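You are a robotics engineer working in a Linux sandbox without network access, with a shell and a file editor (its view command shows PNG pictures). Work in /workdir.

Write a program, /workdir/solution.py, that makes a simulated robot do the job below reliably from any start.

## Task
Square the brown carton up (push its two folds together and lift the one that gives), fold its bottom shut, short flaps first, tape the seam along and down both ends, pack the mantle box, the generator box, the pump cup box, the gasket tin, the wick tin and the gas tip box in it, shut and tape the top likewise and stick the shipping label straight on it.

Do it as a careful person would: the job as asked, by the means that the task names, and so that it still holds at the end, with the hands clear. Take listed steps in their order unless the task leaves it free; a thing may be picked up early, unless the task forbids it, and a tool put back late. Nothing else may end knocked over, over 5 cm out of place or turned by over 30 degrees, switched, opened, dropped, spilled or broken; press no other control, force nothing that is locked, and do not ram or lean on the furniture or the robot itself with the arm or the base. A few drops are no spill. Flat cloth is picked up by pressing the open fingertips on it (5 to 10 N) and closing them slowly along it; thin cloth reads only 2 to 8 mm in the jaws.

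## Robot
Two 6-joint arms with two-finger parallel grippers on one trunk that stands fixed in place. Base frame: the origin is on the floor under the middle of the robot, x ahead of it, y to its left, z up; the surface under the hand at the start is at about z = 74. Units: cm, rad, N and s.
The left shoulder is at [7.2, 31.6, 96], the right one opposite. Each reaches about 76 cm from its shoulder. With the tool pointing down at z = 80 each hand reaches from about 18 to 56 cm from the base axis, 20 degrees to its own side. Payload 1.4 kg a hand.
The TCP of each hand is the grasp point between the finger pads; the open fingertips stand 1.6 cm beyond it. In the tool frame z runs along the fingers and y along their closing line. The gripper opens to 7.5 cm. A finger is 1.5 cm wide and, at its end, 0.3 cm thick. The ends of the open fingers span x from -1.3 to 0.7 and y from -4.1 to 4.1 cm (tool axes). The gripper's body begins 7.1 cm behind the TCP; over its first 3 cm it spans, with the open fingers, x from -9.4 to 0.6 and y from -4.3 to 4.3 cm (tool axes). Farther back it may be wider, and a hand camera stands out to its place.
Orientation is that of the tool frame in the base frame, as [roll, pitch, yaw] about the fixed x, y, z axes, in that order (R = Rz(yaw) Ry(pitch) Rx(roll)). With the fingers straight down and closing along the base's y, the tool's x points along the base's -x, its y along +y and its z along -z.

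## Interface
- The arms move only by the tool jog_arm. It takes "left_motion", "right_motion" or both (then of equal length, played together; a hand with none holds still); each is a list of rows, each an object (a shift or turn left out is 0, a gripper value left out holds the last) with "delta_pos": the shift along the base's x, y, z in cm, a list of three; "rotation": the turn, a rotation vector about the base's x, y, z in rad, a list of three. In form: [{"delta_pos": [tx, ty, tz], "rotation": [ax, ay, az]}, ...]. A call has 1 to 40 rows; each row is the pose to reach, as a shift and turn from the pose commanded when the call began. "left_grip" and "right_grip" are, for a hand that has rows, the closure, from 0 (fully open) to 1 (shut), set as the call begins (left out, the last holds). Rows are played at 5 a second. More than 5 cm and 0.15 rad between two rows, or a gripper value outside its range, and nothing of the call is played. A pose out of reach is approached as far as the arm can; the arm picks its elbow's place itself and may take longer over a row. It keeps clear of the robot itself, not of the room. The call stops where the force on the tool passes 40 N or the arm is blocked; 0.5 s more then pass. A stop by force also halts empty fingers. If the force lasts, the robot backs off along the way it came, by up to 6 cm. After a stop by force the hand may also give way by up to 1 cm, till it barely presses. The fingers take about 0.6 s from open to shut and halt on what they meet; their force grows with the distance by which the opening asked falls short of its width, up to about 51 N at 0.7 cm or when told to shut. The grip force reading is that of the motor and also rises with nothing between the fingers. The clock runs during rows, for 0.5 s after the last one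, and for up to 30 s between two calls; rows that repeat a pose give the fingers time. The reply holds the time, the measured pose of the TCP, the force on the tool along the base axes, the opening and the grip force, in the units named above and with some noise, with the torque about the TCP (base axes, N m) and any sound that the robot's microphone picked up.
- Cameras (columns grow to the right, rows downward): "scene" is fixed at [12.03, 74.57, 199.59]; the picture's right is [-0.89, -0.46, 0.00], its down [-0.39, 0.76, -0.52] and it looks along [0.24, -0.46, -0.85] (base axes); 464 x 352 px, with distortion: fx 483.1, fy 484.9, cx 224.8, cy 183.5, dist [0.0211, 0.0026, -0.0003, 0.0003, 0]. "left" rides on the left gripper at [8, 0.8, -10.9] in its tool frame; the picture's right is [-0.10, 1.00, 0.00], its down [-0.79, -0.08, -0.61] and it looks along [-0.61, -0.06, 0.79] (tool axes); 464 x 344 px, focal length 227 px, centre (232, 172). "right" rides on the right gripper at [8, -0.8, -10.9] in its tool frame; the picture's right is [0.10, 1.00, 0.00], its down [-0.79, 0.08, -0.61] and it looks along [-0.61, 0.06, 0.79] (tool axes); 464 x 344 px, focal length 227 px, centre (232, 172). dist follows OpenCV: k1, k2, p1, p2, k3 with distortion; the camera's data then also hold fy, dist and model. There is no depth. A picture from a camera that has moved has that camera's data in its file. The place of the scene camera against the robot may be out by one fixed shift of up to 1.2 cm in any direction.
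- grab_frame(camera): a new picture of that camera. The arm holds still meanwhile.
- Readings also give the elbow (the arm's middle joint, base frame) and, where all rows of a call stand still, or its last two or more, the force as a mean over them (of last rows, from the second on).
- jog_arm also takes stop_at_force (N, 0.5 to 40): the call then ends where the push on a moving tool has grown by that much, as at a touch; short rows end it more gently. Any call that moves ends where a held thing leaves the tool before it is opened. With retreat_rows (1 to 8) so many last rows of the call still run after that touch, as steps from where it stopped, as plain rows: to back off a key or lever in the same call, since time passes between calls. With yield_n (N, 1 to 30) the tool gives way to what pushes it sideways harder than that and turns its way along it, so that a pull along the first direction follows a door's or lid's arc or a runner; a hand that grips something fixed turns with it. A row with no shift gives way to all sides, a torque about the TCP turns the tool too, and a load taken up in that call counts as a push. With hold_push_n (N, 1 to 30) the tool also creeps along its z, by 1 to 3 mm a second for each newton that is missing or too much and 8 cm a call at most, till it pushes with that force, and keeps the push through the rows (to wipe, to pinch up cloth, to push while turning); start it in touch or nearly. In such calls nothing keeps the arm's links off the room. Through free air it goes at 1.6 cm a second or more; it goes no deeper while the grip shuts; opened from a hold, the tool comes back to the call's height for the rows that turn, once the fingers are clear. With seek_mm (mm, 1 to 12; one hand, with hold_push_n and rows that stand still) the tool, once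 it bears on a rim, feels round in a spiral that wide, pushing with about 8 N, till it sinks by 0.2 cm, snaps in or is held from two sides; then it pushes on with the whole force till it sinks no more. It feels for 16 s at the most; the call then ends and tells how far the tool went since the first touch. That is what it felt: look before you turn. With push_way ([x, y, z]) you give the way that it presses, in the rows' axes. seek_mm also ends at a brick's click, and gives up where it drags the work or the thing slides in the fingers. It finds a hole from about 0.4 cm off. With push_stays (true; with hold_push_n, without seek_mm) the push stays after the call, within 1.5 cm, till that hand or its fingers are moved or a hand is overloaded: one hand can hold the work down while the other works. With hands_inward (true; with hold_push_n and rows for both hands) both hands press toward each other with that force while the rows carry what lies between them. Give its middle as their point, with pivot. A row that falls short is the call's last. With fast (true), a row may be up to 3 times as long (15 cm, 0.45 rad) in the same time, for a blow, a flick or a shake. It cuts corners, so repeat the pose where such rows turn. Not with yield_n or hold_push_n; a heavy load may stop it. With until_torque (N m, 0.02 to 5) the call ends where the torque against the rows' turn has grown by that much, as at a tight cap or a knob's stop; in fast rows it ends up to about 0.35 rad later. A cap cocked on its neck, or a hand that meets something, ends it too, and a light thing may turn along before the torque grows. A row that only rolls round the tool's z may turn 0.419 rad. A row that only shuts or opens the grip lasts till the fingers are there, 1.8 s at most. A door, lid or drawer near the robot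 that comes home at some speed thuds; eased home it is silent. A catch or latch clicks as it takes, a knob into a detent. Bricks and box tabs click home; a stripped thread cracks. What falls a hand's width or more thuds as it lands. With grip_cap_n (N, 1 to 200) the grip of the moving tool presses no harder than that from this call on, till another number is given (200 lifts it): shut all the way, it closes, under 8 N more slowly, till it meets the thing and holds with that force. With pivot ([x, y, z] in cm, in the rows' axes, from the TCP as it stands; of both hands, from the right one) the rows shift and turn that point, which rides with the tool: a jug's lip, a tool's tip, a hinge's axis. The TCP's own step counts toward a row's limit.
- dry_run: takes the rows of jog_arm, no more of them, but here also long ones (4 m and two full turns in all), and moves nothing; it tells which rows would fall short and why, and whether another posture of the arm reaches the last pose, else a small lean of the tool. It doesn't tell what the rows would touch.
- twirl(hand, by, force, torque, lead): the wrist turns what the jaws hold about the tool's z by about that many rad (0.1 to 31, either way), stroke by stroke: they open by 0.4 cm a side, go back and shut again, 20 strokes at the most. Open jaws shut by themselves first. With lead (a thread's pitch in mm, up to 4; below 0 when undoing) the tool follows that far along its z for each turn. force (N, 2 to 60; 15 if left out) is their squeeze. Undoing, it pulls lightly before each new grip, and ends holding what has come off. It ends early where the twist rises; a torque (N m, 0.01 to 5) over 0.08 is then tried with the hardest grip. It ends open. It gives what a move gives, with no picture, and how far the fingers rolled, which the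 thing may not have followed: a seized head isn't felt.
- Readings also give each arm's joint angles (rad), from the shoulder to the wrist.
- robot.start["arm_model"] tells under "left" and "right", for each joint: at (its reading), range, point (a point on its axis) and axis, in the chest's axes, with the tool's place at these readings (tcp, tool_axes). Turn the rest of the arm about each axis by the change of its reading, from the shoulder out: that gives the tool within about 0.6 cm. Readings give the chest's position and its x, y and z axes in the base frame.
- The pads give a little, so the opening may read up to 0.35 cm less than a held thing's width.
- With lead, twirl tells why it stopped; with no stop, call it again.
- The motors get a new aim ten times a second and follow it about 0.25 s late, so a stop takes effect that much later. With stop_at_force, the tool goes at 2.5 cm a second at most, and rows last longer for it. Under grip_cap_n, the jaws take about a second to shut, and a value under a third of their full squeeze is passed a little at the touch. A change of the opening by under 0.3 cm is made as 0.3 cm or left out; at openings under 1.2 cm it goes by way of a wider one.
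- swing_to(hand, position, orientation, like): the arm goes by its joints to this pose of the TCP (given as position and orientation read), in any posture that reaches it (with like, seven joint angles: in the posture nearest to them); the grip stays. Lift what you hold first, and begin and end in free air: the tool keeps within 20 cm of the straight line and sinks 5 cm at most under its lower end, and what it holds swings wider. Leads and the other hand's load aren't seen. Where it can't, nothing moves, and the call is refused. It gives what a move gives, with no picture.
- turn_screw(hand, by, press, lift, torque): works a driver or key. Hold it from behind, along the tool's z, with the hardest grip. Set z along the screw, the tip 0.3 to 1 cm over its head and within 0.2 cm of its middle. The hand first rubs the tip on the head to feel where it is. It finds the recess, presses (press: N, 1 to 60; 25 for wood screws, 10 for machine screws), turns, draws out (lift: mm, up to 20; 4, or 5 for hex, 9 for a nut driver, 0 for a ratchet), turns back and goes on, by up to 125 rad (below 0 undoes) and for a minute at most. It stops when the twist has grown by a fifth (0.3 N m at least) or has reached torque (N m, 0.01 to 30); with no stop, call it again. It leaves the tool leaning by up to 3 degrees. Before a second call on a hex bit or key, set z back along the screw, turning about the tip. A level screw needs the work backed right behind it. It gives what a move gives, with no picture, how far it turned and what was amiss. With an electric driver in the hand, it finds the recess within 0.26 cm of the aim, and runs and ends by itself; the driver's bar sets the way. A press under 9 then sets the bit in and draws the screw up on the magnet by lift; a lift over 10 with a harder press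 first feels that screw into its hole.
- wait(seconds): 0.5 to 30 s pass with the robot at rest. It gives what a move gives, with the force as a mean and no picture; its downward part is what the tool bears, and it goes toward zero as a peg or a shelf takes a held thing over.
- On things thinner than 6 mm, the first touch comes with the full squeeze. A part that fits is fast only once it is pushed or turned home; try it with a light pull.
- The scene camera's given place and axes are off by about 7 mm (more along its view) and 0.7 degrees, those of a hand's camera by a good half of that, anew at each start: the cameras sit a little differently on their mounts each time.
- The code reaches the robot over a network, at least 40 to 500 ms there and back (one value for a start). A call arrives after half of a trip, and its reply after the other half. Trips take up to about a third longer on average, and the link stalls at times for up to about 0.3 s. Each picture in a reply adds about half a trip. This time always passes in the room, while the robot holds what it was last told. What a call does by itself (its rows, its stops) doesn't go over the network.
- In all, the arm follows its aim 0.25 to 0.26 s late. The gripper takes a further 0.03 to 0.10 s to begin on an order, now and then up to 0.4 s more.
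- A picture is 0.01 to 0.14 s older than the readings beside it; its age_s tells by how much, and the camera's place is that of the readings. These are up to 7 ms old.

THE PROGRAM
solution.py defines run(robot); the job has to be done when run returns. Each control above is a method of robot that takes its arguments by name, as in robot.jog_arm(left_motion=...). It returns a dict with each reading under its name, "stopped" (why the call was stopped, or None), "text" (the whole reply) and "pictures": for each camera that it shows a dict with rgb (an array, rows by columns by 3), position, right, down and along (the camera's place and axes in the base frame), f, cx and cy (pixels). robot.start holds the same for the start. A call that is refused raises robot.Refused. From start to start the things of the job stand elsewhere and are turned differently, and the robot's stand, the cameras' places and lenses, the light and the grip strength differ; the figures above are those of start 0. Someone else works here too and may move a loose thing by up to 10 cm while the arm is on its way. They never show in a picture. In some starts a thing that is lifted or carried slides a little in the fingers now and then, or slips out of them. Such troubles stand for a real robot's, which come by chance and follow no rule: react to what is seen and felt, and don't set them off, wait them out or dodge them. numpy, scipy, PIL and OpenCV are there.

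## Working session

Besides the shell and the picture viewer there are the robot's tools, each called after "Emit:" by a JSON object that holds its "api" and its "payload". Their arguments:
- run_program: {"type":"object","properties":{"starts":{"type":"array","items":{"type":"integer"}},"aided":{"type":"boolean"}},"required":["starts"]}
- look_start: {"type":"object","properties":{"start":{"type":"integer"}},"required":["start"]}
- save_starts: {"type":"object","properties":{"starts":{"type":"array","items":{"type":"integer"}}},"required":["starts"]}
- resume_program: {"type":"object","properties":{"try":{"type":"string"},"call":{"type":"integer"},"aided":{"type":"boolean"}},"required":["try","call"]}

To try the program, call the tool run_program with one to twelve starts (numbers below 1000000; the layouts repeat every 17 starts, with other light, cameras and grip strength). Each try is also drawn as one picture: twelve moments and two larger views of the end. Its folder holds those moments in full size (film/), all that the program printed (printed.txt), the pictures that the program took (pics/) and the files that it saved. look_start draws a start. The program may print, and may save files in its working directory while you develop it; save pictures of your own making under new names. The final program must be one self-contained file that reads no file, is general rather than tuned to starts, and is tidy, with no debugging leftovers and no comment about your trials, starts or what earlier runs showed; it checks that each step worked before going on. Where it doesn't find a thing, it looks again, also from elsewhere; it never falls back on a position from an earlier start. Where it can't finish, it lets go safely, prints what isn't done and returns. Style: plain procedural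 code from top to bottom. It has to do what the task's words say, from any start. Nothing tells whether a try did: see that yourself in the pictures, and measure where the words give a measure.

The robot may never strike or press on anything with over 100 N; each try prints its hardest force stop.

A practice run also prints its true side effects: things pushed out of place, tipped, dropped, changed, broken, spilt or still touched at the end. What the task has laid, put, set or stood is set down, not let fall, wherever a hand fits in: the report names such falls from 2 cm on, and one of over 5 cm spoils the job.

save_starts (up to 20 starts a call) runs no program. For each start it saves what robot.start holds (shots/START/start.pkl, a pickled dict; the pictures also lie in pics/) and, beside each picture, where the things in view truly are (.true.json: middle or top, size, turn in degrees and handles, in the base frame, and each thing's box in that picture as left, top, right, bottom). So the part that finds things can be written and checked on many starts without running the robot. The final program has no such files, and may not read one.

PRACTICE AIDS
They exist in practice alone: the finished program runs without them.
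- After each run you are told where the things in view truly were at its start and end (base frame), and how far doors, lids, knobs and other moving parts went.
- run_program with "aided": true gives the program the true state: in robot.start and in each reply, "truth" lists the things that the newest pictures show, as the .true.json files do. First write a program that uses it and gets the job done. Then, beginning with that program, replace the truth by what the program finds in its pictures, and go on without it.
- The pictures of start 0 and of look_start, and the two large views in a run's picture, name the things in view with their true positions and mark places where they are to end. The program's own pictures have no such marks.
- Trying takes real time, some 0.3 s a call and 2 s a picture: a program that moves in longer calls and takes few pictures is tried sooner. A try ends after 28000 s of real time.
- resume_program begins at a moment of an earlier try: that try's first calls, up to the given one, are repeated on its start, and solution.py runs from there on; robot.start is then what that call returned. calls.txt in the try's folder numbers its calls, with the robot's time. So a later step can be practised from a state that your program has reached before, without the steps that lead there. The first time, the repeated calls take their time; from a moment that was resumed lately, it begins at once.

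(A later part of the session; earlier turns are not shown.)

```bash
cd /workdir && cat extra.py dev.py build.py lc.sh fk.sh; sed -n 205,360p job.py
```

```text
def wrap(name, after, before=None):
    g = globals(); f = g[name]
    def w(*a, **k):
        if before: before(*a, **k)
        r = f(*a, **k); after(r, *a, **k); return r
    w.__name__ = name; g[name] = w
    for i, s in enumerate(STEPS):
        if s is f: STEPS[i] = w
def true_carton(T=None):
    T = DEV['truth'] if T is None else T; up = known.get('rim', 92) < 88; end = 'top' if up else 'bottom'
    now = lambda n: T.get('brown carton ' + n, {}).get('now', np.nan)
    t = now('left wall'); t = 180 - now('back wall') if np.isnan(t) else t; sh = (t - 90) * (-1 if up else 1)
    fl = [now('%s %s flap' % (k, end)) for k in (('right', 'left') if up else ('left', 'right')) + ('front', 'back')]
    if 'brown carton' not in T: return np.r_[np.nan, np.nan, np.nan, sh, fl], np.nan
    o = T['brown carton']; yaw = wrapped(o['yaw'], 180); c = np.array(o['centre']) - 7.67 * direction(yaw + 90 + np.nan_to_num(sh))
    return np.r_[c[:2], yaw, sh, fl], c[2]
SC = [0]
for n in ('fit', 'best_fit'): wrap(n, lambda r, *a, **k: SC.__setitem__(0, r[1]))
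def _flat(r):
    o = DEV['truth'].get('brown carton inside'); log('flat', fm(r), '%.2f' % SC[0], 'true', o and fm(np.r_[(o['top'] + turn(Z, o['yaw']) @ vec(7.5, 4.45, 0))[:2], o['yaw'] + 90]))
wrap('see_flat', _flat)
def _carton(r, *a, **k):
    if LOG[-1].startswith('%d carton' % DEV['n']): LOG.pop()
    r = known['carton']; DEV['keep'](); t, z = true_carton(); log('carton', fm(r[:2]), fm(r[2:], 0), '%.2f' % SC[0], 'true', fm(t[:2]), fm(t[2:], 0), 'z%.1f' % z)
wrap('see_carton', _carton); wrap('see_flap', _carton)
def PEEK(tag=''):
    peek(tag)
def peek(tag=''):
    link['robot'].grab_frame(camera='scene'); t, z = true_carton(); log('peek', tag, fm(t[:2]), fm(t[2:], 0), 'z%.1f' % z, 'w%.2f' % width('right'))
for n in ('fold_far_flap', 'fold_flap', 'crease_flap', 'lead'): wrap(n, lambda r, *a: None, lambda *a, n=n: log('>', n, a[0] if a else ''))
def true_gun(T=None):
    o = (T or DEV['truth']).get('red tape gun')
    if not o: return None
    c = np.array(o['centre']); v = np.array(o['handles'][0]) - c
    s = turn(Z, o['yaw']) @ -Y; s = turn(cross(Z, s), o['tilt'] - 90) @ s
    if o['tilt'] < 8: f = direction(o['yaw']); s = Z
    else: v = unit(v - s * (v @ s)); f = turn(s, -10.6) @ -v
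    t = cross(s, f); return c + 14.16 * f - 4.85 * t, f, t
def gunpeek(tag=''):
    if DEV['fake']: return
    link['robot'].grab_frame(camera='scene'); link['robot'].grab_frame(camera='right'); g = true_gun(); t, z = true_carton(); p, R = pose('right'); o, a = GUN_GRIP; r = p + R @ (-o @ a)
    m, A, L = top_frame(); M = np.array([A, L, Z]); lam = lambda n: np.degrees(np.arcsin(n @ A))
    log('gun', tag, 'est', fm(M @ (r - m)), '%.0f' % lam(R @ a[0]), 'true', g and fm(M @ (g[0] - m)) + ' %.0f' % lam(g[1]), 'F', fm(M @ effort('right'), 0), fm(t[:2]), fm(t[2:], 0))
_roll = roll
def roll(places):
    for p in places: _roll([p]); gunpeek(fm(p[:3]))
wrap('hold_flaps', lambda r: gunpeek('held')); wrap('take_gun', lambda r: gunpeek('up'))
wrap('see_gun', lambda r: log('gun at', fm(known['gun']), '%.2f' % SC[0], true_gun() and fm(true_gun()[0])))


# ================= development harness =================
import pickle, base64, traceback, time
np.set_printoptions(precision=2, suppress=True, linewidth=170)
DEV = {'n': 0, 'log': [], 'looks': [], 'truth': {}, 'fake': False, 'stage': ''}
STATE = ['joint_error', 'base_error', 'mount_error', 'white', 'command', 'aim', 'lag', 'bias', 'load', 'borne', 'known']
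def fm(v, d=1): return '[' + ' '.join('%.*f' % (d, x) for x in np.ravel(v)) + ']'
class Proxy:
    def __init__(s, robot): s.r = robot; s.start = robot.start; s.Refused = getattr(robot, 'Refused', Exception)
    def jog_arm(s, **a):
        r = s.r.jog_arm(**a); DEV['n'] += 1
        now = dict(command, **{h: (command[h][0] + a[h + '_motion'][-1]['delta_pos'], rotation(a[h + '_motion'][-1]['rotation']) @ command[h][1]) for h in SIDE if h + '_motion' in a})
        DEV['log'].append((DEV['n'], DEV['stage'], {k: v for k, v in r.items() if k not in ('pictures', 'arm_model', 'truth')}, now, dict(aim), [h for h in SIDE if h + '_motion' in a], dict(load), dict(borne)))
        x = ' | '.join(l[:150] for l in r['text'].split('\n') if l and not l.startswith(('clock', 'left_', 'right_', 'chest', 'stopped')) and 'joints allow' not in l and 'stops so far' not in l)
        if r['stopped'] or x: log('!', (r['stopped'] or '')[:110], x)
        return r
    def wait(s, **a):
        DEV['n'] += 1; return s.r.wait(**a)
    def grab_frame(s, camera):
        r = s.r.grab_frame(camera=camera); DEV['n'] += 1
        T = {o['name']: o for o in r.get('truth') or []}
        if DEV.get('tn') != DEV['n'] - 1: DEV['truth'] = {}
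        DEV['tn'] = DEV['n']; DEV['truth'].update(T)
        if not DEV['fake']:
            DEV['looks'].append(dict(n=DEV['n'], stage=DEV['stage'], hand=camera, png=cv2.imencode('.png', r['pictures'][camera]['rgb'])[1], cam={k: v for k, v in r['pictures'][camera].items() if k != 'rgb'}, truth=T,
                                     w=width(camera) if camera in SIDE else 0))
        return r
LOG = []
def log(*a): LOG.append('%d ' % DEV['n'] + ' '.join(map(str, a)))
exec(EXTRA)
def run(robot):
    link.update(robot=Proxy(robot), reply=robot.start)
    for hand in SIDE: restart(hand)
    steps = [s if callable(s) else s[1] for s in STEPS]; names = []
    for f in steps: names.append(f.__name__ + ('2' if f.__name__ in names else ''))
    k = 0; states = {}; g = globals()
    if BLOB:
        st = pickle.loads(base64.b64decode(BLOB)); k = names.index(st['stage']) + 1; DEV['n'] = st['n']
        for a in STATE: g[a].update(st[a])
        if DEV['fake']: link['reply'] = dict(link['reply'], **st['reply'])
    def keep(key, name): states[key] = pickle.loads(pickle.dumps(dict({a: g[a] for a in STATE}, stage=name, n=DEV['n'], reply={k: v for k, v in link['reply'].items() if k not in ('pictures', 'arm_model', 'truth')})))
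    DEV['keep'] = lambda: keep(str(DEV['n']), names[names.index(DEV['stage']) - 1])
    try:
        for f, name in list(zip(steps, names))[k:]:
            DEV['stage'] = name; log('--', name); f(); keep(name, name)
            if name == STOP: break
        print('DONE', DEV['n'], link['reply']['clock']); log('DONE')
    except Exception as e:
        log('FAILED', repr(e)[:100]); print('FAILED', DEV['stage'], DEV['n'], repr(e)[:200], ' < '.join('%s:%d' % (f.name, f.lineno) for f in traceback.extract_tb(e.__traceback__)[:0:-1][:5]))
    if not DEV['fake']:
        open('log.txt', 'w').write('\n'.join(LOG) + '\n'); pickle.dump(states, open('states.pkl', 'wb')); pickle.dump({k: DEV[k] for k in ('log', 'looks')}, open('dev.pkl', 'wb'))
"""python3 build.py [final | run_folder last_stage_done] [stop_stage] -> solution.py"""
import sys,pickle,base64,os,glob,py_compile
src=''.join(open(f).read() for f in sorted(glob.glob('p/p*.py'))); a=sys.argv[1:]; blob=None
if a!=['final']:
    if a and a[0].startswith('runs'):
        st=pickle.load(open(a[0]+'/states.pkl','rb'))[a[1]]; a=a[2:]
        blob=base64.b64encode(pickle.dumps(st)).decode(); print('resume call',st['n'])
    src+='\nBLOB=%r\nSTOP=%r\nEXTRA=%r\n'%(blob,a[0] if a else None,open('extra.py').read())+open('dev.py').read()
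open('solution.py','w').write(src); py_compile.compile('solution.py',doraise=True)
#!/bin/bash
# lc.sh RUN [from call or stage] [regex of lines to keep]: compact log; est shown only when it differs from the truth
python3 - "$@" <<'P'
import sys,glob,re,numpy as np
a=sys.argv+['0','.'][len(sys.argv)-2:]
for d in sorted(glob.glob('runs/%s%s'%(a[1],'' if '_' in a[1] else '_start*')),key=lambda d:int(d.split('start')[1])):
    o=[]; on=a[2].isdigit()
    for l in open(d+'/log.txt'):
        n,l=l.strip().split(' ',1)
        on=on or l=='-- '+a[2]
        if not l.startswith('FAILED') and (not on or a[2].isdigit() and int(n)<int(a[2]) or not re.search(a[3],l)): continue
        if l.startswith('carton'):
            w=l.replace('[',' ').replace(']',' ').split(); e=np.array(w[1:9],float); t=np.array(w[11:19],float)
            bad=(np.abs(e-t)>(.8,.8,3,4,28,28,10,10)).any() or float(w[9])<.18
            l=l[7:] if bad else '(%.1f %.1f %.0f %.0f)'%tuple(t[:4])+' '.join('%.0f'%a for a in t[4:])
        elif l.startswith('flat'): l='flat'
        elif l.startswith('>'): l=l.replace('_flap','').replace("{'",'').replace("'",'').replace('}','').replace(' ','')
        elif l.startswith('--'): l=l[3:].upper()
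        o.append(('\n  ' if l.startswith(('gun [','item')) else '')+(n+':' if l[0] in '([!' else '')+l[:130])
    s=' '.join(o); print('==',d.split('start')[1],s if len(s)<3500 else s[:1700]+' ... '+s[-1700:])
P
#!/bin/bash
st=$1; shift; L=(${@:-0 1 2 3 4 5 6 7 8 9 10 11 12 13 14 15 16}); n=$(( (${#L[@]}+1)/2 ))
export OMP_NUM_THREADS=1 OPENBLAS_NUM_THREADS=1; : > v/b.txt
python3 fake.py $st ${L[@]:0:$n} > v/a.txt 2>&1 & [ ${#L[@]} -gt 1 ] && python3 fake.py $st ${L[@]:$n} > v/b.txt 2>&1; wait; cat v/a.txt v/b.txt
    path({'left':[hold(C,f,w,-.4),hold(C-2*f,f,w,2,0,1),hold(C-2*f,f,w,3,0,10),anchor(C,f,w,2.5,0,9),anchor(C,f,w,1.5)]},step=1.5,tag='#');see()
    path({'left':[anchor(C,f,w),anchor(C,f,w,0,11)]},step=.5,tag='#',grip={'left':1});see()
    st('top',(3,1,25,-1,9),(-3,1,35,-1,9))
    st('top',(-10,1.2,48,0,7))
    st('top',(-10.2,1.2,50,0,0),(-12.3,.5,52,0,0),(-12.8,-1.9,52,0,0))
    st('wall',(-12,-2.2,52,0,0),(-12,-2.2,52,4,0))
    st('wall',(-12,-2.2,52,7,0))
    st('wall',(-12,-3.5,52,7,0))
    st('wall',(-12,-5,52,7,0))
    for l in (44,36,28): st('cut',(-12,-5,l,6,0))
    st('off',(-12,-5,28,0,0),(-16,-5.4,22,0,0))
def put_gun():
    C,f,w=S.W['box']; d=-f; r,gf,gt=S.W['gun']; p,R=ongun(r,gf,gt,SIG,18.7)
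    path({'left':[anchor(C,f,w),anchor(C,f,w,4,0,10),anchor(C,f,w,8,0,22)]},step=2,tag='#')
    L=jointwise('right',gunat(C-15*f+2*Z,d,30)[:2],gunat(C-8*f+5*Z,d,40)[:2],gunat(C+10*f-8*w+7*Z,d,60)[:2],(p+vec(-4,0,19),turn(Y,-12)@R),(p+8*Z,R),n=6)
    if FAKE: print('CLOSE',*[fm(p+R@S.W['load_right'][2],0) for p,R in L])
    path({'right':L},step=2.5,hold=2,tag='#');trim('right');see()
    go('right',p+.3*Z,R,step=.6,tag='#'); S.W['load_right']=(0,0*X,0*X)
    go('right',p,R,hold=8,tag='#'); grip('right',.3)
    path({'right':[(p-6*R[:,2],R),(p-12*R[:,2]+8*Z,R)]},tag='#');see()
LOOK=max((look('left',vec(53,-8,88),vec(x,y,z),vec(*u)) for x in (58,61) for y in (6,10,14) for z in (92,96,100) for u in ((1,0,0),(0,0,1),(1,0,1),(0,1,0),(-1,0,0),(1,0,-1))),key=lambda l:ik('left',*l)[1]-(l[0][2]<95))
def inspect():
    C,f,w=S.W['box']
    go('right',*look('right',C-11*f-3*Z,C+vec(-24,-12,6),-Z),tag='#',grip=0); save('e1','right')
    go('right',vec(36,-26,100),tool(vec(.4,.3,-1),-Y),tag='#')
    p,R=vec(50,8,100),tool(vec(.5,-.6,-.8),vec(1,.8,0))
    for k in (1,2):
        go('left',*LOOK,tag='#',grip=0)
    save('e2','left')
def shift(C,w,C2,w2):
    def at(C,w,gap=0,up=0,F=0): return lambda h:brace(h,C+7.6*SIDE[h]*w,SIDE[h]*w,gap,up)+(-F*SIDE[h]*w,)
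    both([at(C,w,4,9),at(C,w,2.5)],tag='#',grip={'left':0,'right':0},step=2)
    both([at(C,w),at(C,w,F=3),at(C2,w2,F=3)],step=.6,ang=.04,tag='#',hold=2)
    both([at(C2,w2),at(C2,w2,3)],step=1,tag='#')
def clamp(h,G,roll,gap=0,F=0):
    o=SIDE[h]*Y; z=unit(-o+.24*X-.165*Z)
    return G+(8.0+gap)*o-1.5*z,tool(z,turn(Y,roll)@X),-F*o
def flip1():
    C,f,w=frame(GUESS); C[2]=90; y=0
    shift(C,w,vec(C[0],y,90),Y)
    C,f,w=frame((vec(42.3,0,86.6),X,Y)); G=vec(C[0]-6.5,C[1],87.4)
    both([lambda h:clamp(h,G+2*Z,25,4),lambda h:clamp(h,G,20,2.5)],grip={'left':1,'right':1},tag='#',step=2,ang=.1)
    both([lambda h:clamp(h,G,20),lambda h:clamp(h,G,20,0,5)],step=.6,tag='#',hold=2)
    for x,z,r in ((37,92,40),(39,97,75),(42,97,105),(47,95,110),(51,91.2,112)):
        both([lambda h:clamp(h,vec(x,y,z),r,0,5)],step=.7,ang=.05,tag='#',hold=1);bx()
    G=vec(51,y,91.2)
    both([lambda h:clamp(h,G,112),lambda h:clamp(h,G,112,3),lambda h:clamp(h,G+6*Z,112,8)],step=1,tag='#');park(vec(40,y,0))
PACK=vec(42,4,74)
def flip2():
    C,M=bx((vec(49,1,85.35),turn(Y,90))); f,w=unit(M[:,2]*[1,1,0]),unit(M[:,1]*[1,1,0])
    P=C*[1,1,0]-10.4*f+7.67*w+85.6*Z; R=turn(w,-82)@tool(-Z,-f)
    path({'right':[(vec(30,-28,102),tool(vec(.3,0,-1),-X))],'left':[(P-5.5*f+9*Z+w,turn(w,18)@R)]},tag='#',grip={'left':.45})
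    path({'left':[(P-4.8*f+.7*Z,R),(P,R)]},step=1,tag='#',hold=2); grip('left',1,hold=5)
    E=PACK+vec(0,7.67,15.8)
    def at(p,th): return p,turn(Y,-th)@tool(-Z,-X)
    path({'left':[(P+3*Z,R),at(vec(39,9.5,92),55),at(vec(40.5,10.5,94),25),at(E+2.5*Z,-3)]},step=1,ang=.05,tag='#',hold=1);bx()
    go('left',*at(E-.5*Z,-7),step=.5,hold=1);bx(); grip('left',.6)
    go('left',*at(E+7*Z,15),tag='#');bx()
ITEMS={'mantle box':(7,5,3),'generator box':(9,2.6,2.4),'gasket tin':(5,5,2.4),'pump cup box':(5,4,2.8),'wick tin':(4.2,4.2,3.2),'gas tip box':(4.2,3.6,2.6)}
def upright(guess):
    C,M=bx((guess,np.eye(3))); f=unit(M[:,0]*[1,1,0])*np.sign(M[0,0]); return C*[1,1,0],f,np.cross(Z,f)
def grasp(name,c,yaw,least=0,off=0):
    best=[]
    for a0 in range(0,360,15 if 'tin' in name else 90 if ITEMS[name][0]<4.5 else 180):
        e=turn(Z,yaw+a0)@X; p=vec(c[0],c[1],77.8)+off*e
        for dy in (0,-9,9,-18,18):
            for side in (0,-8,8):
                a=turn(Z,dy)@e; w=np.cross(Z,a)
                for pit in range(least,46,3):
                    R=turn(w,-pit)@turn(a,side)@tool(-Z,-a); q=p+(1-math.cos(math.radians(pit)))*-1.6*Z
                    if min(ik('left',q+k*Z,R)[1] for k in (0,3))>.07:
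                        best.append((pit+2*abs(side)+.9*abs(dy)+3*(a0%180>0 and 'box' in name)+2*abs(ik('left',q,R)[0][5]),pit,side,dy,q,R)); break
    return min(best,key=lambda b:b[0])[1:]
def down(p,f,least=0,want=.07):
    for a in range(least,45):
        R=turn(np.cross(Z,f),-a)@tool(-Z,-f)
        if ik('left',p,R)[1]>want: break
    return p,R
def pack():
    C,f,w=upright(vec(42.8,3.2,0))
    if FAKE: import lay; S.truth=lay.load(1)
    T=dict(S.truth); need=lambda n:grasp(n,T[n]['centre'],T[n]['yaw'])[0]
    a,b,c=sorted(('gasket tin','pump cup box','gas tip box'),key=need)
    if ITEMS[a][1]<ITEMS[b][1]: a,b=b,a
    plan=[('wick tin',-3,5.9,78.4,24,0),(c,3,5.9,78.4,24,0),('generator box',-2.6,.2,78.3,0,2.6),('mantle box',3,.2,78.3,0,1.8),(b,-2.6,0,80.7,0,.6),(a,3,0,81.3,0,.8)]
    for name,y,x,z,pitch,off in plan:
        C,f,w=upright(vec(42.8,3.2,0))
        o=T[name]; *info,p,R=grasp(name,o['centre'],o['yaw'],pitch,off); inw=-outward('left',p); print(name,info)
        def above(k):
            q=p+k*Z+inw*max(0,k-3)*.6; return q,lean('left',q,R,.07)
        side=down(C+16*w+99*Z,f)
        path({'left':jointwise('left',side,above(12),above(4.5),n=3)},grip={'left':0},step=3,ang=.12,tag='#')
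        go('left',p,R,step=.8,hold=2,tag='#'); grip('left',1,hold=8,grip_cap_n=12)
        at=lambda x,y,zz,pit=0:down(C+x*f+y*w+zz*Z,f,pit)
        path({'left':[above(3),above(12)]+jointwise('left',above(12),side,at(-.5,0,97),n=3)[3:]+[at(-.5,0,90),at(-.5,0,83.5)]},step=2,ang=.1,tag='#')
        L=[at(1.3,y,83.5),at(1.3,y,max(80.5,z+1))]+([at(3,y,80,10)] if pitch else [])+[at(x,y,z+1,pitch)]
        path({'left':L},step=.7,ang=.05,tag='#'); go('left',*at(x,y,z,pitch),step=.4,hold=2)
        grip('left',1-min(7.5,S.r['left_gripper_width']+1.4)/7.5,hold=3)
        path({'left':[at(x,y,z+1.8,pitch),at(1.3,y,83.5),at(0,0,85),at(-.5,0,90),at(-.5,0,97)]},step=1.2,ang=.07,tag='#')
        if not FAKE:
            snap('left'); print([(n[:4],fm((np.array(S.truth[n]['centre'])-C)@np.array([f,w,Z]).T),S.truth[n]['tilt']) for n in ITEMS if n in S.truth and S.truth[n]['centre'][1]<15])
def peek():
    r=vec(54.4,-39.9,82.7)
    for k,frm in enumerate((r+vec(-17,0,10),r+vec(-12,12,3),r+vec(-10,0,20),r+vec(-20,4,0))):
        c=[look('right',r-3*X,frm,u) for u in (Z,-Z,X,-X,Y,-Y,X+Z,X-Z,-X-Z,Z-X)]
        c=[l for l in c if l[0][2]>87 and ik('right',*l)[1]>.03]
        if c: path({'right':jointwise('right',c[0])},grip={'right':0},tag='#',hold=2); FAKE or save('h%d'%k,'right')
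    go('right',vec(30,-28,102),tool(vec(.3,0,-1),-X),tag='#')
def carry():
    C,f,w=upright(vec(44.5,4,0)); S.W['dz']=-7.4
    at=lambda C,f,z:(C*[1,1,0]+7.67*np.cross(Z,f)+z*Z,turn(np.cross(Z,f),-18)@tool(-Z,-f))
    path({'left':[at(C-2*f,f,96)]},grip={'left':.4},tag='#',grip_cap_n=200); go('left',*at(C,f,90.3),step=1,tag='#',hold=2); grip('left',1,hold=5)
    go('left',*at(TOP[0],TOP[1],90.7),step=1,ang=.05,hold=2); upright(C); go('left',*at(TOP[0],TOP[1],90.3),tag='#'); grip('left',.6)
    p,R=at(TOP[0]-3*X,TOP[1],96); go('left',p,lean('left',p,R),tag='#'); park(TOP[0]); upright(C)
TAPE2=(vec(43,-6,79.2),turn(Z,8)@X,turn(Z,8)@Y)
def slide2():
    C,f,w=rim(91.8); d=max(0,(C-TAPE2[0])@f)
    path({'left':[brace('left',C+11*f,f,2.5,11),brace('left',C+11*f,f,2.5)]},grip={'left':1},tag='#')
    path({'left':[brace('left',C+11*f,f,-d-.5)]},step=.6,tag='#',hold=2)
    path({'left':[brace('left',C+11*f,f,2-d),brace('left',C+11*f,f,2-d,11)]},tag='#'); park(C)
    C,f,w=rim(91); shift(C,w,vec(C[0],TAPE2[0][1],C[2]),TAPE2[2]); park(C); rim(91)
def lab():
    if FAKE: return vec(54.4,-39.9,82.7),X
    snap('right'); T=S.truth; snap('scene'); o=dict(T,**S.truth)['shipping label']; print('   L',S.n,o['centre'],o['yaw'],o['tilt'],o['size'],o['foot_top_z'])
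    return np.array(o['centre']),turn(Z,o['yaw']+90)@X
def onlabel(E,f,pit=20,d=.4,up=0): 
    R=tool(tilted(f,90-pit),np.cross(f,Z)); return E+d*f+up*Z,R
def take_label():
    c,f=lab(); E=c-5.7*f
    path({'right':jointwise('right',onlabel(E,f,40,-7,10),onlabel(E,f,25,-4,.7),n=4)},grip={'right':.55},tag='#',hold=2); trim('right'); FAKE or save('h0','right')
    go('right',*onlabel(E,f,25,.8,0),step=.6,hold=2); grip('right',1,hold=5); lab()
    for k,(L,a) in enumerate(((2.4,25),(3.5,35),(5,45),(7,50),(9,50),(12,50))):
        r=math.radians(a); go('right',*onlabel(E,f,a+8,.8+L-L*math.cos(r),L*math.sin(r)),step=.4,hold=2); print(fm(effort('right'),0)); lab(); FAKE or save('h%d'%k,'right')
    go('right',*onlabel(E,f,30,-3,14),step=1,hold=2); lab()
def dab(C,f,w,x,y,up=0,V=0):
    d=unit(.3*f-w); R=tool(tilted(d,35),-Z); return C+x*f+y*w+up*Z-1.6*R[:,2],R,-V*Z
def stick():
    C,f,w=rim(91.9,GUESS); E=C-5.7*f+3.2*w
    def at(L,a,up=0): r=math.radians(a); return onlabel(E,f,max(22,a-10),.8+L-L*math.cos(r),L*math.sin(r)+up)
    path({'right':[at(11,35,7),at(11,35,2)],'left':[dab(C,f,w,5,16,10)[:2]]*2},tag='#',hold=2);lab()
    for L,a in ((11,35),(8,30),(5,25),(3,20)):
        go('right',*at(L,a),step=.5,tag='#',hold=2);lab()
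    path({'left':[dab(C,f,w,4,4.5,4),dab(C,f,w,4,3.2,1.5)]},tag='#',grip={'left':1})
    path({'left':[dab(C,f,w,4,3.2),dab(C,f,w,4,3.2,0,6)]},step=.5,hold=2);lab(); FAKE or save('h0','right')
    grip('right',.8);lab(); FAKE or save('h1','right')
    for k,d in enumerate((-1,-3,-7)):
        go('right',*onlabel(E,f,22,d,1.6),step=.5,hold=2);print(fm(effort('right'),0));lab(); FAKE or save('h%d'%(k+2),'right')
    go('right',*onlabel(E-14*w,f,40,-7,12),tag='#')
    for x in (2,0,-2,-4.5):
        path({'left':[dab(C,f,w,x+2,3.2,1),dab(C,f,w,x,3.2,1),dab(C,f,w,x,3.2),dab(C,f,w,x,3.2,0,5)]},step=.6,hold=1,tag='#');lab()
    path({'left':[dab(C,f,w,x,3.2),dab(C,f,w,x,8,10)]},step=1.5,tag='#');lab(); FAKE or save('h5','right')
def again(f):
    def g(): f()
    g.__name__=f.__name__+'2'; return g
STAGES=[hook,square,stand,true_up,far_flap,near_flap,crimps,front_flap,back_flap,slide,take_gun,press_flaps,gun_up,tape1,tape2,put_gun,flip1,flip2,carry]+[again(f) for f in (far_flap,near_flap,crimps,front_flap,back_flap)]+[slide2]+[again(f) for f in (take_gun,press_flaps,gun_up,tape1,tape2,put_gun)]+[take_label,stick]
```

```bash
cd /workdir; cat fake_extra.py; sed -n 1,60p fake.py
```

```text
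def PEEK(*a): pass
_see=see_carton
def see_carton(*a,**k):
    r=_see(*a,**k)
    if DEV['stage']=='stand_up': known['carton'][3]=-10
    return r
def see_flap(side,expected): known['carton'][4+side]=expected; see_carton()

def _work(name):
    f=globals()[name]
    def w(side): globals()['WORK']=('far','near','left','right')[side]; f(side); globals()['WORK']=None
    globals()[name]=w
_work('fold_flap'); _work('crease_flap')
HELD.update(take_gun=2.18, lay_tape=2.18, put_gun=2.18)
def find_gun(*a): return known['gun'],.6
def _shut(name):
    f=globals()[name]
    def w(): known['carton'][6:]=90; f()
    globals()[name]=w
_shut('hold_flaps')
"""python3 fake.py [from_stage:]to_stage starts... : IK / clearance check of the job on recorded layouts, with ideal perception"""
from off import *
import sys
src=source()+"\nBLOB=None\nSTOP=None\nEXTRA=''\n"+open('dev.py').read()
span=sys.argv[1].split(':'); S=list(map(int,sys.argv[2:])) or range(17)
for s in S:
    g={'__name__':'job'}; exec(src,g); G=type('G',(),{})(); G.__dict__=g; G.DEV['fake']=True
    f='v/known_%d.pkl'%s
    if not os.path.exists(f):
        V,T=surveyed(g,s); G.take_stock(V); pickle.dump(G.known,open(f,'wb'))
    for k,v in pickle.load(open('v/cal_%d.pkl'%s,'rb')).items(): g[k].update(v)
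    G.known.update(pickle.load(open(f,'rb'))); worst={}
    class Robot:
        start={}
        def __init__(r):
            r.w={h:7.5 for h in G.SIDE}; r.q={h:G.SURVEY[-1] for h in G.SIDE}; r.c={h:G.forward(h,r.q[h])[:2] for h in G.SIDE}; r.start=r.reply()
        def reply(r): return dict({h+'_joint angles':np.insert(r.q[h],2,0) for h in G.SIDE},**{h+'_gripper_width':r.w[h] for h in G.SIDE},stopped=None,text='',clock=0)
        def jog_arm(r,**a):
            H=[h for h in G.SIDE if h+'_motion' in a]; c0=dict(r.c); st=G.DEV['stage']
            for k in range(len(a[H[0]+'_motion'])):
                for h in H:
                    row=a[h+'_motion'][k]; r.c[h]=(c0[h][0]+row['delta_pos'],G.rotation(row['rotation'])@c0[h][1])
                    note(st,'stand',G.stand_room(h,G.inverse(h,*r.c[h])),h[0]+fm(r.c[h][0],0))
                note(st,'arms',G.clearance(r.c),fm(r.c['left'][0],0)+fm(r.c['right'][0],0))
            for h in H:
                q=G.inverse(h,*r.c[h]); r.q[h]=q-G.torques(h,q,r.c[h][1],G.aim[h][2])/G.STIFFNESS-G.lag[h]
                if h+'_grip' in a: r.w[h]=max(7.5*(1-a[h+'_grip']),g['HELD'].get(st.rstrip('2'),.27) if a[h+'_grip']>.99 else 0)
            return r.reply()
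    def note(st,kind,v,info):
        if v>1: return
        f=sys._getframe(); N=[]
        while f.f_code.co_name!='run': N.append(f.f_code.co_name); f=f.f_back
        N=[n for n in N if n not in ('note','jog_arm','move','go','both','grip','command_for','<listcomp>','<dictcomp>','w','<lambda>')]
        st=st,'/'.join(n[:5] if n=='swing' else n for n in N[:1+(N[0]=='swing')][::-1])
        if v<worst.get((st,kind),(9,))[0]: worst[st,kind]=(v,info,G.DEV['n'])
    cf=G.command_for
    def command_for(h,w):
        q=G.inverse(h,*w[:2]); m=np.minimum(q-G.LOW,G.HIGH-q); m[2]*=.25
        if 'carton' in G.known and 'rim' in G.known and G.DEV['stage'] not in g['NOCOL']:
            key=(tuple(G.known['carton']),G.known['rim'])
            if g.get('PK')!=key: g['PK']=key; g['PN']=G.carton_points(*key)
            if np.linalg.norm(w[0][:2]-key[0][:2])<36 and w[0][2]<key[1]+22:
                for part,(d,pan) in G.hand_room(h,*w[:2],*g['PN']).items():
                    if part not in ('fing','stalk') and pan!=g.get('WORK'): note(G.DEV['stage'],'box',d-.3,h[0]+' '+part+'-'+pan+fm(w[0],0))
        note(G.DEV['stage'],'ik',G.margin(h,*w),h[0]+fm(w[0],0)+('j%d'%(m.argmin()+1) if m.min()<G.margin(h,*w)+.08 else 'S')); return cf(h,w)
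    g.update(command_for=command_for,HELD={},look=lambda h:{'hand':h},fit=lambda m,x,*a,**k:(np.array(x,float),.6),survey=lambda:None)
    g['NOCOL']=('stand_up',); exec(open('col.py').read(),g); exec(open('fake_extra.py').read(),g)
    G.STEPS[0]=lambda:None; G.STOP=span[-1]; out=[]; g['print']=lambda *a,**k:out.append(' '.join(map(str,a)))
    G.run(Robot()); names=[f.__name__ for f in G.STEPS]; names=[n+'2'*(n in names[:i]) for i,n in enumerate(names)]; i0=names.index(span[0]) if len(span)>1 and span[0] in names else 0
    print(s,out[-1][:150],*['| %s %s %.2f %s'%(k[0][1]+'2'*k[0][0].endswith('2'),k[1],v[0],v[1]) for k,v in worst.items() if v[0]<{'box':.7,'ik':.01,'arms':.3,'stand':.2}[k[1]] and names.index(k[0][0])>=i0],flush=True)
```

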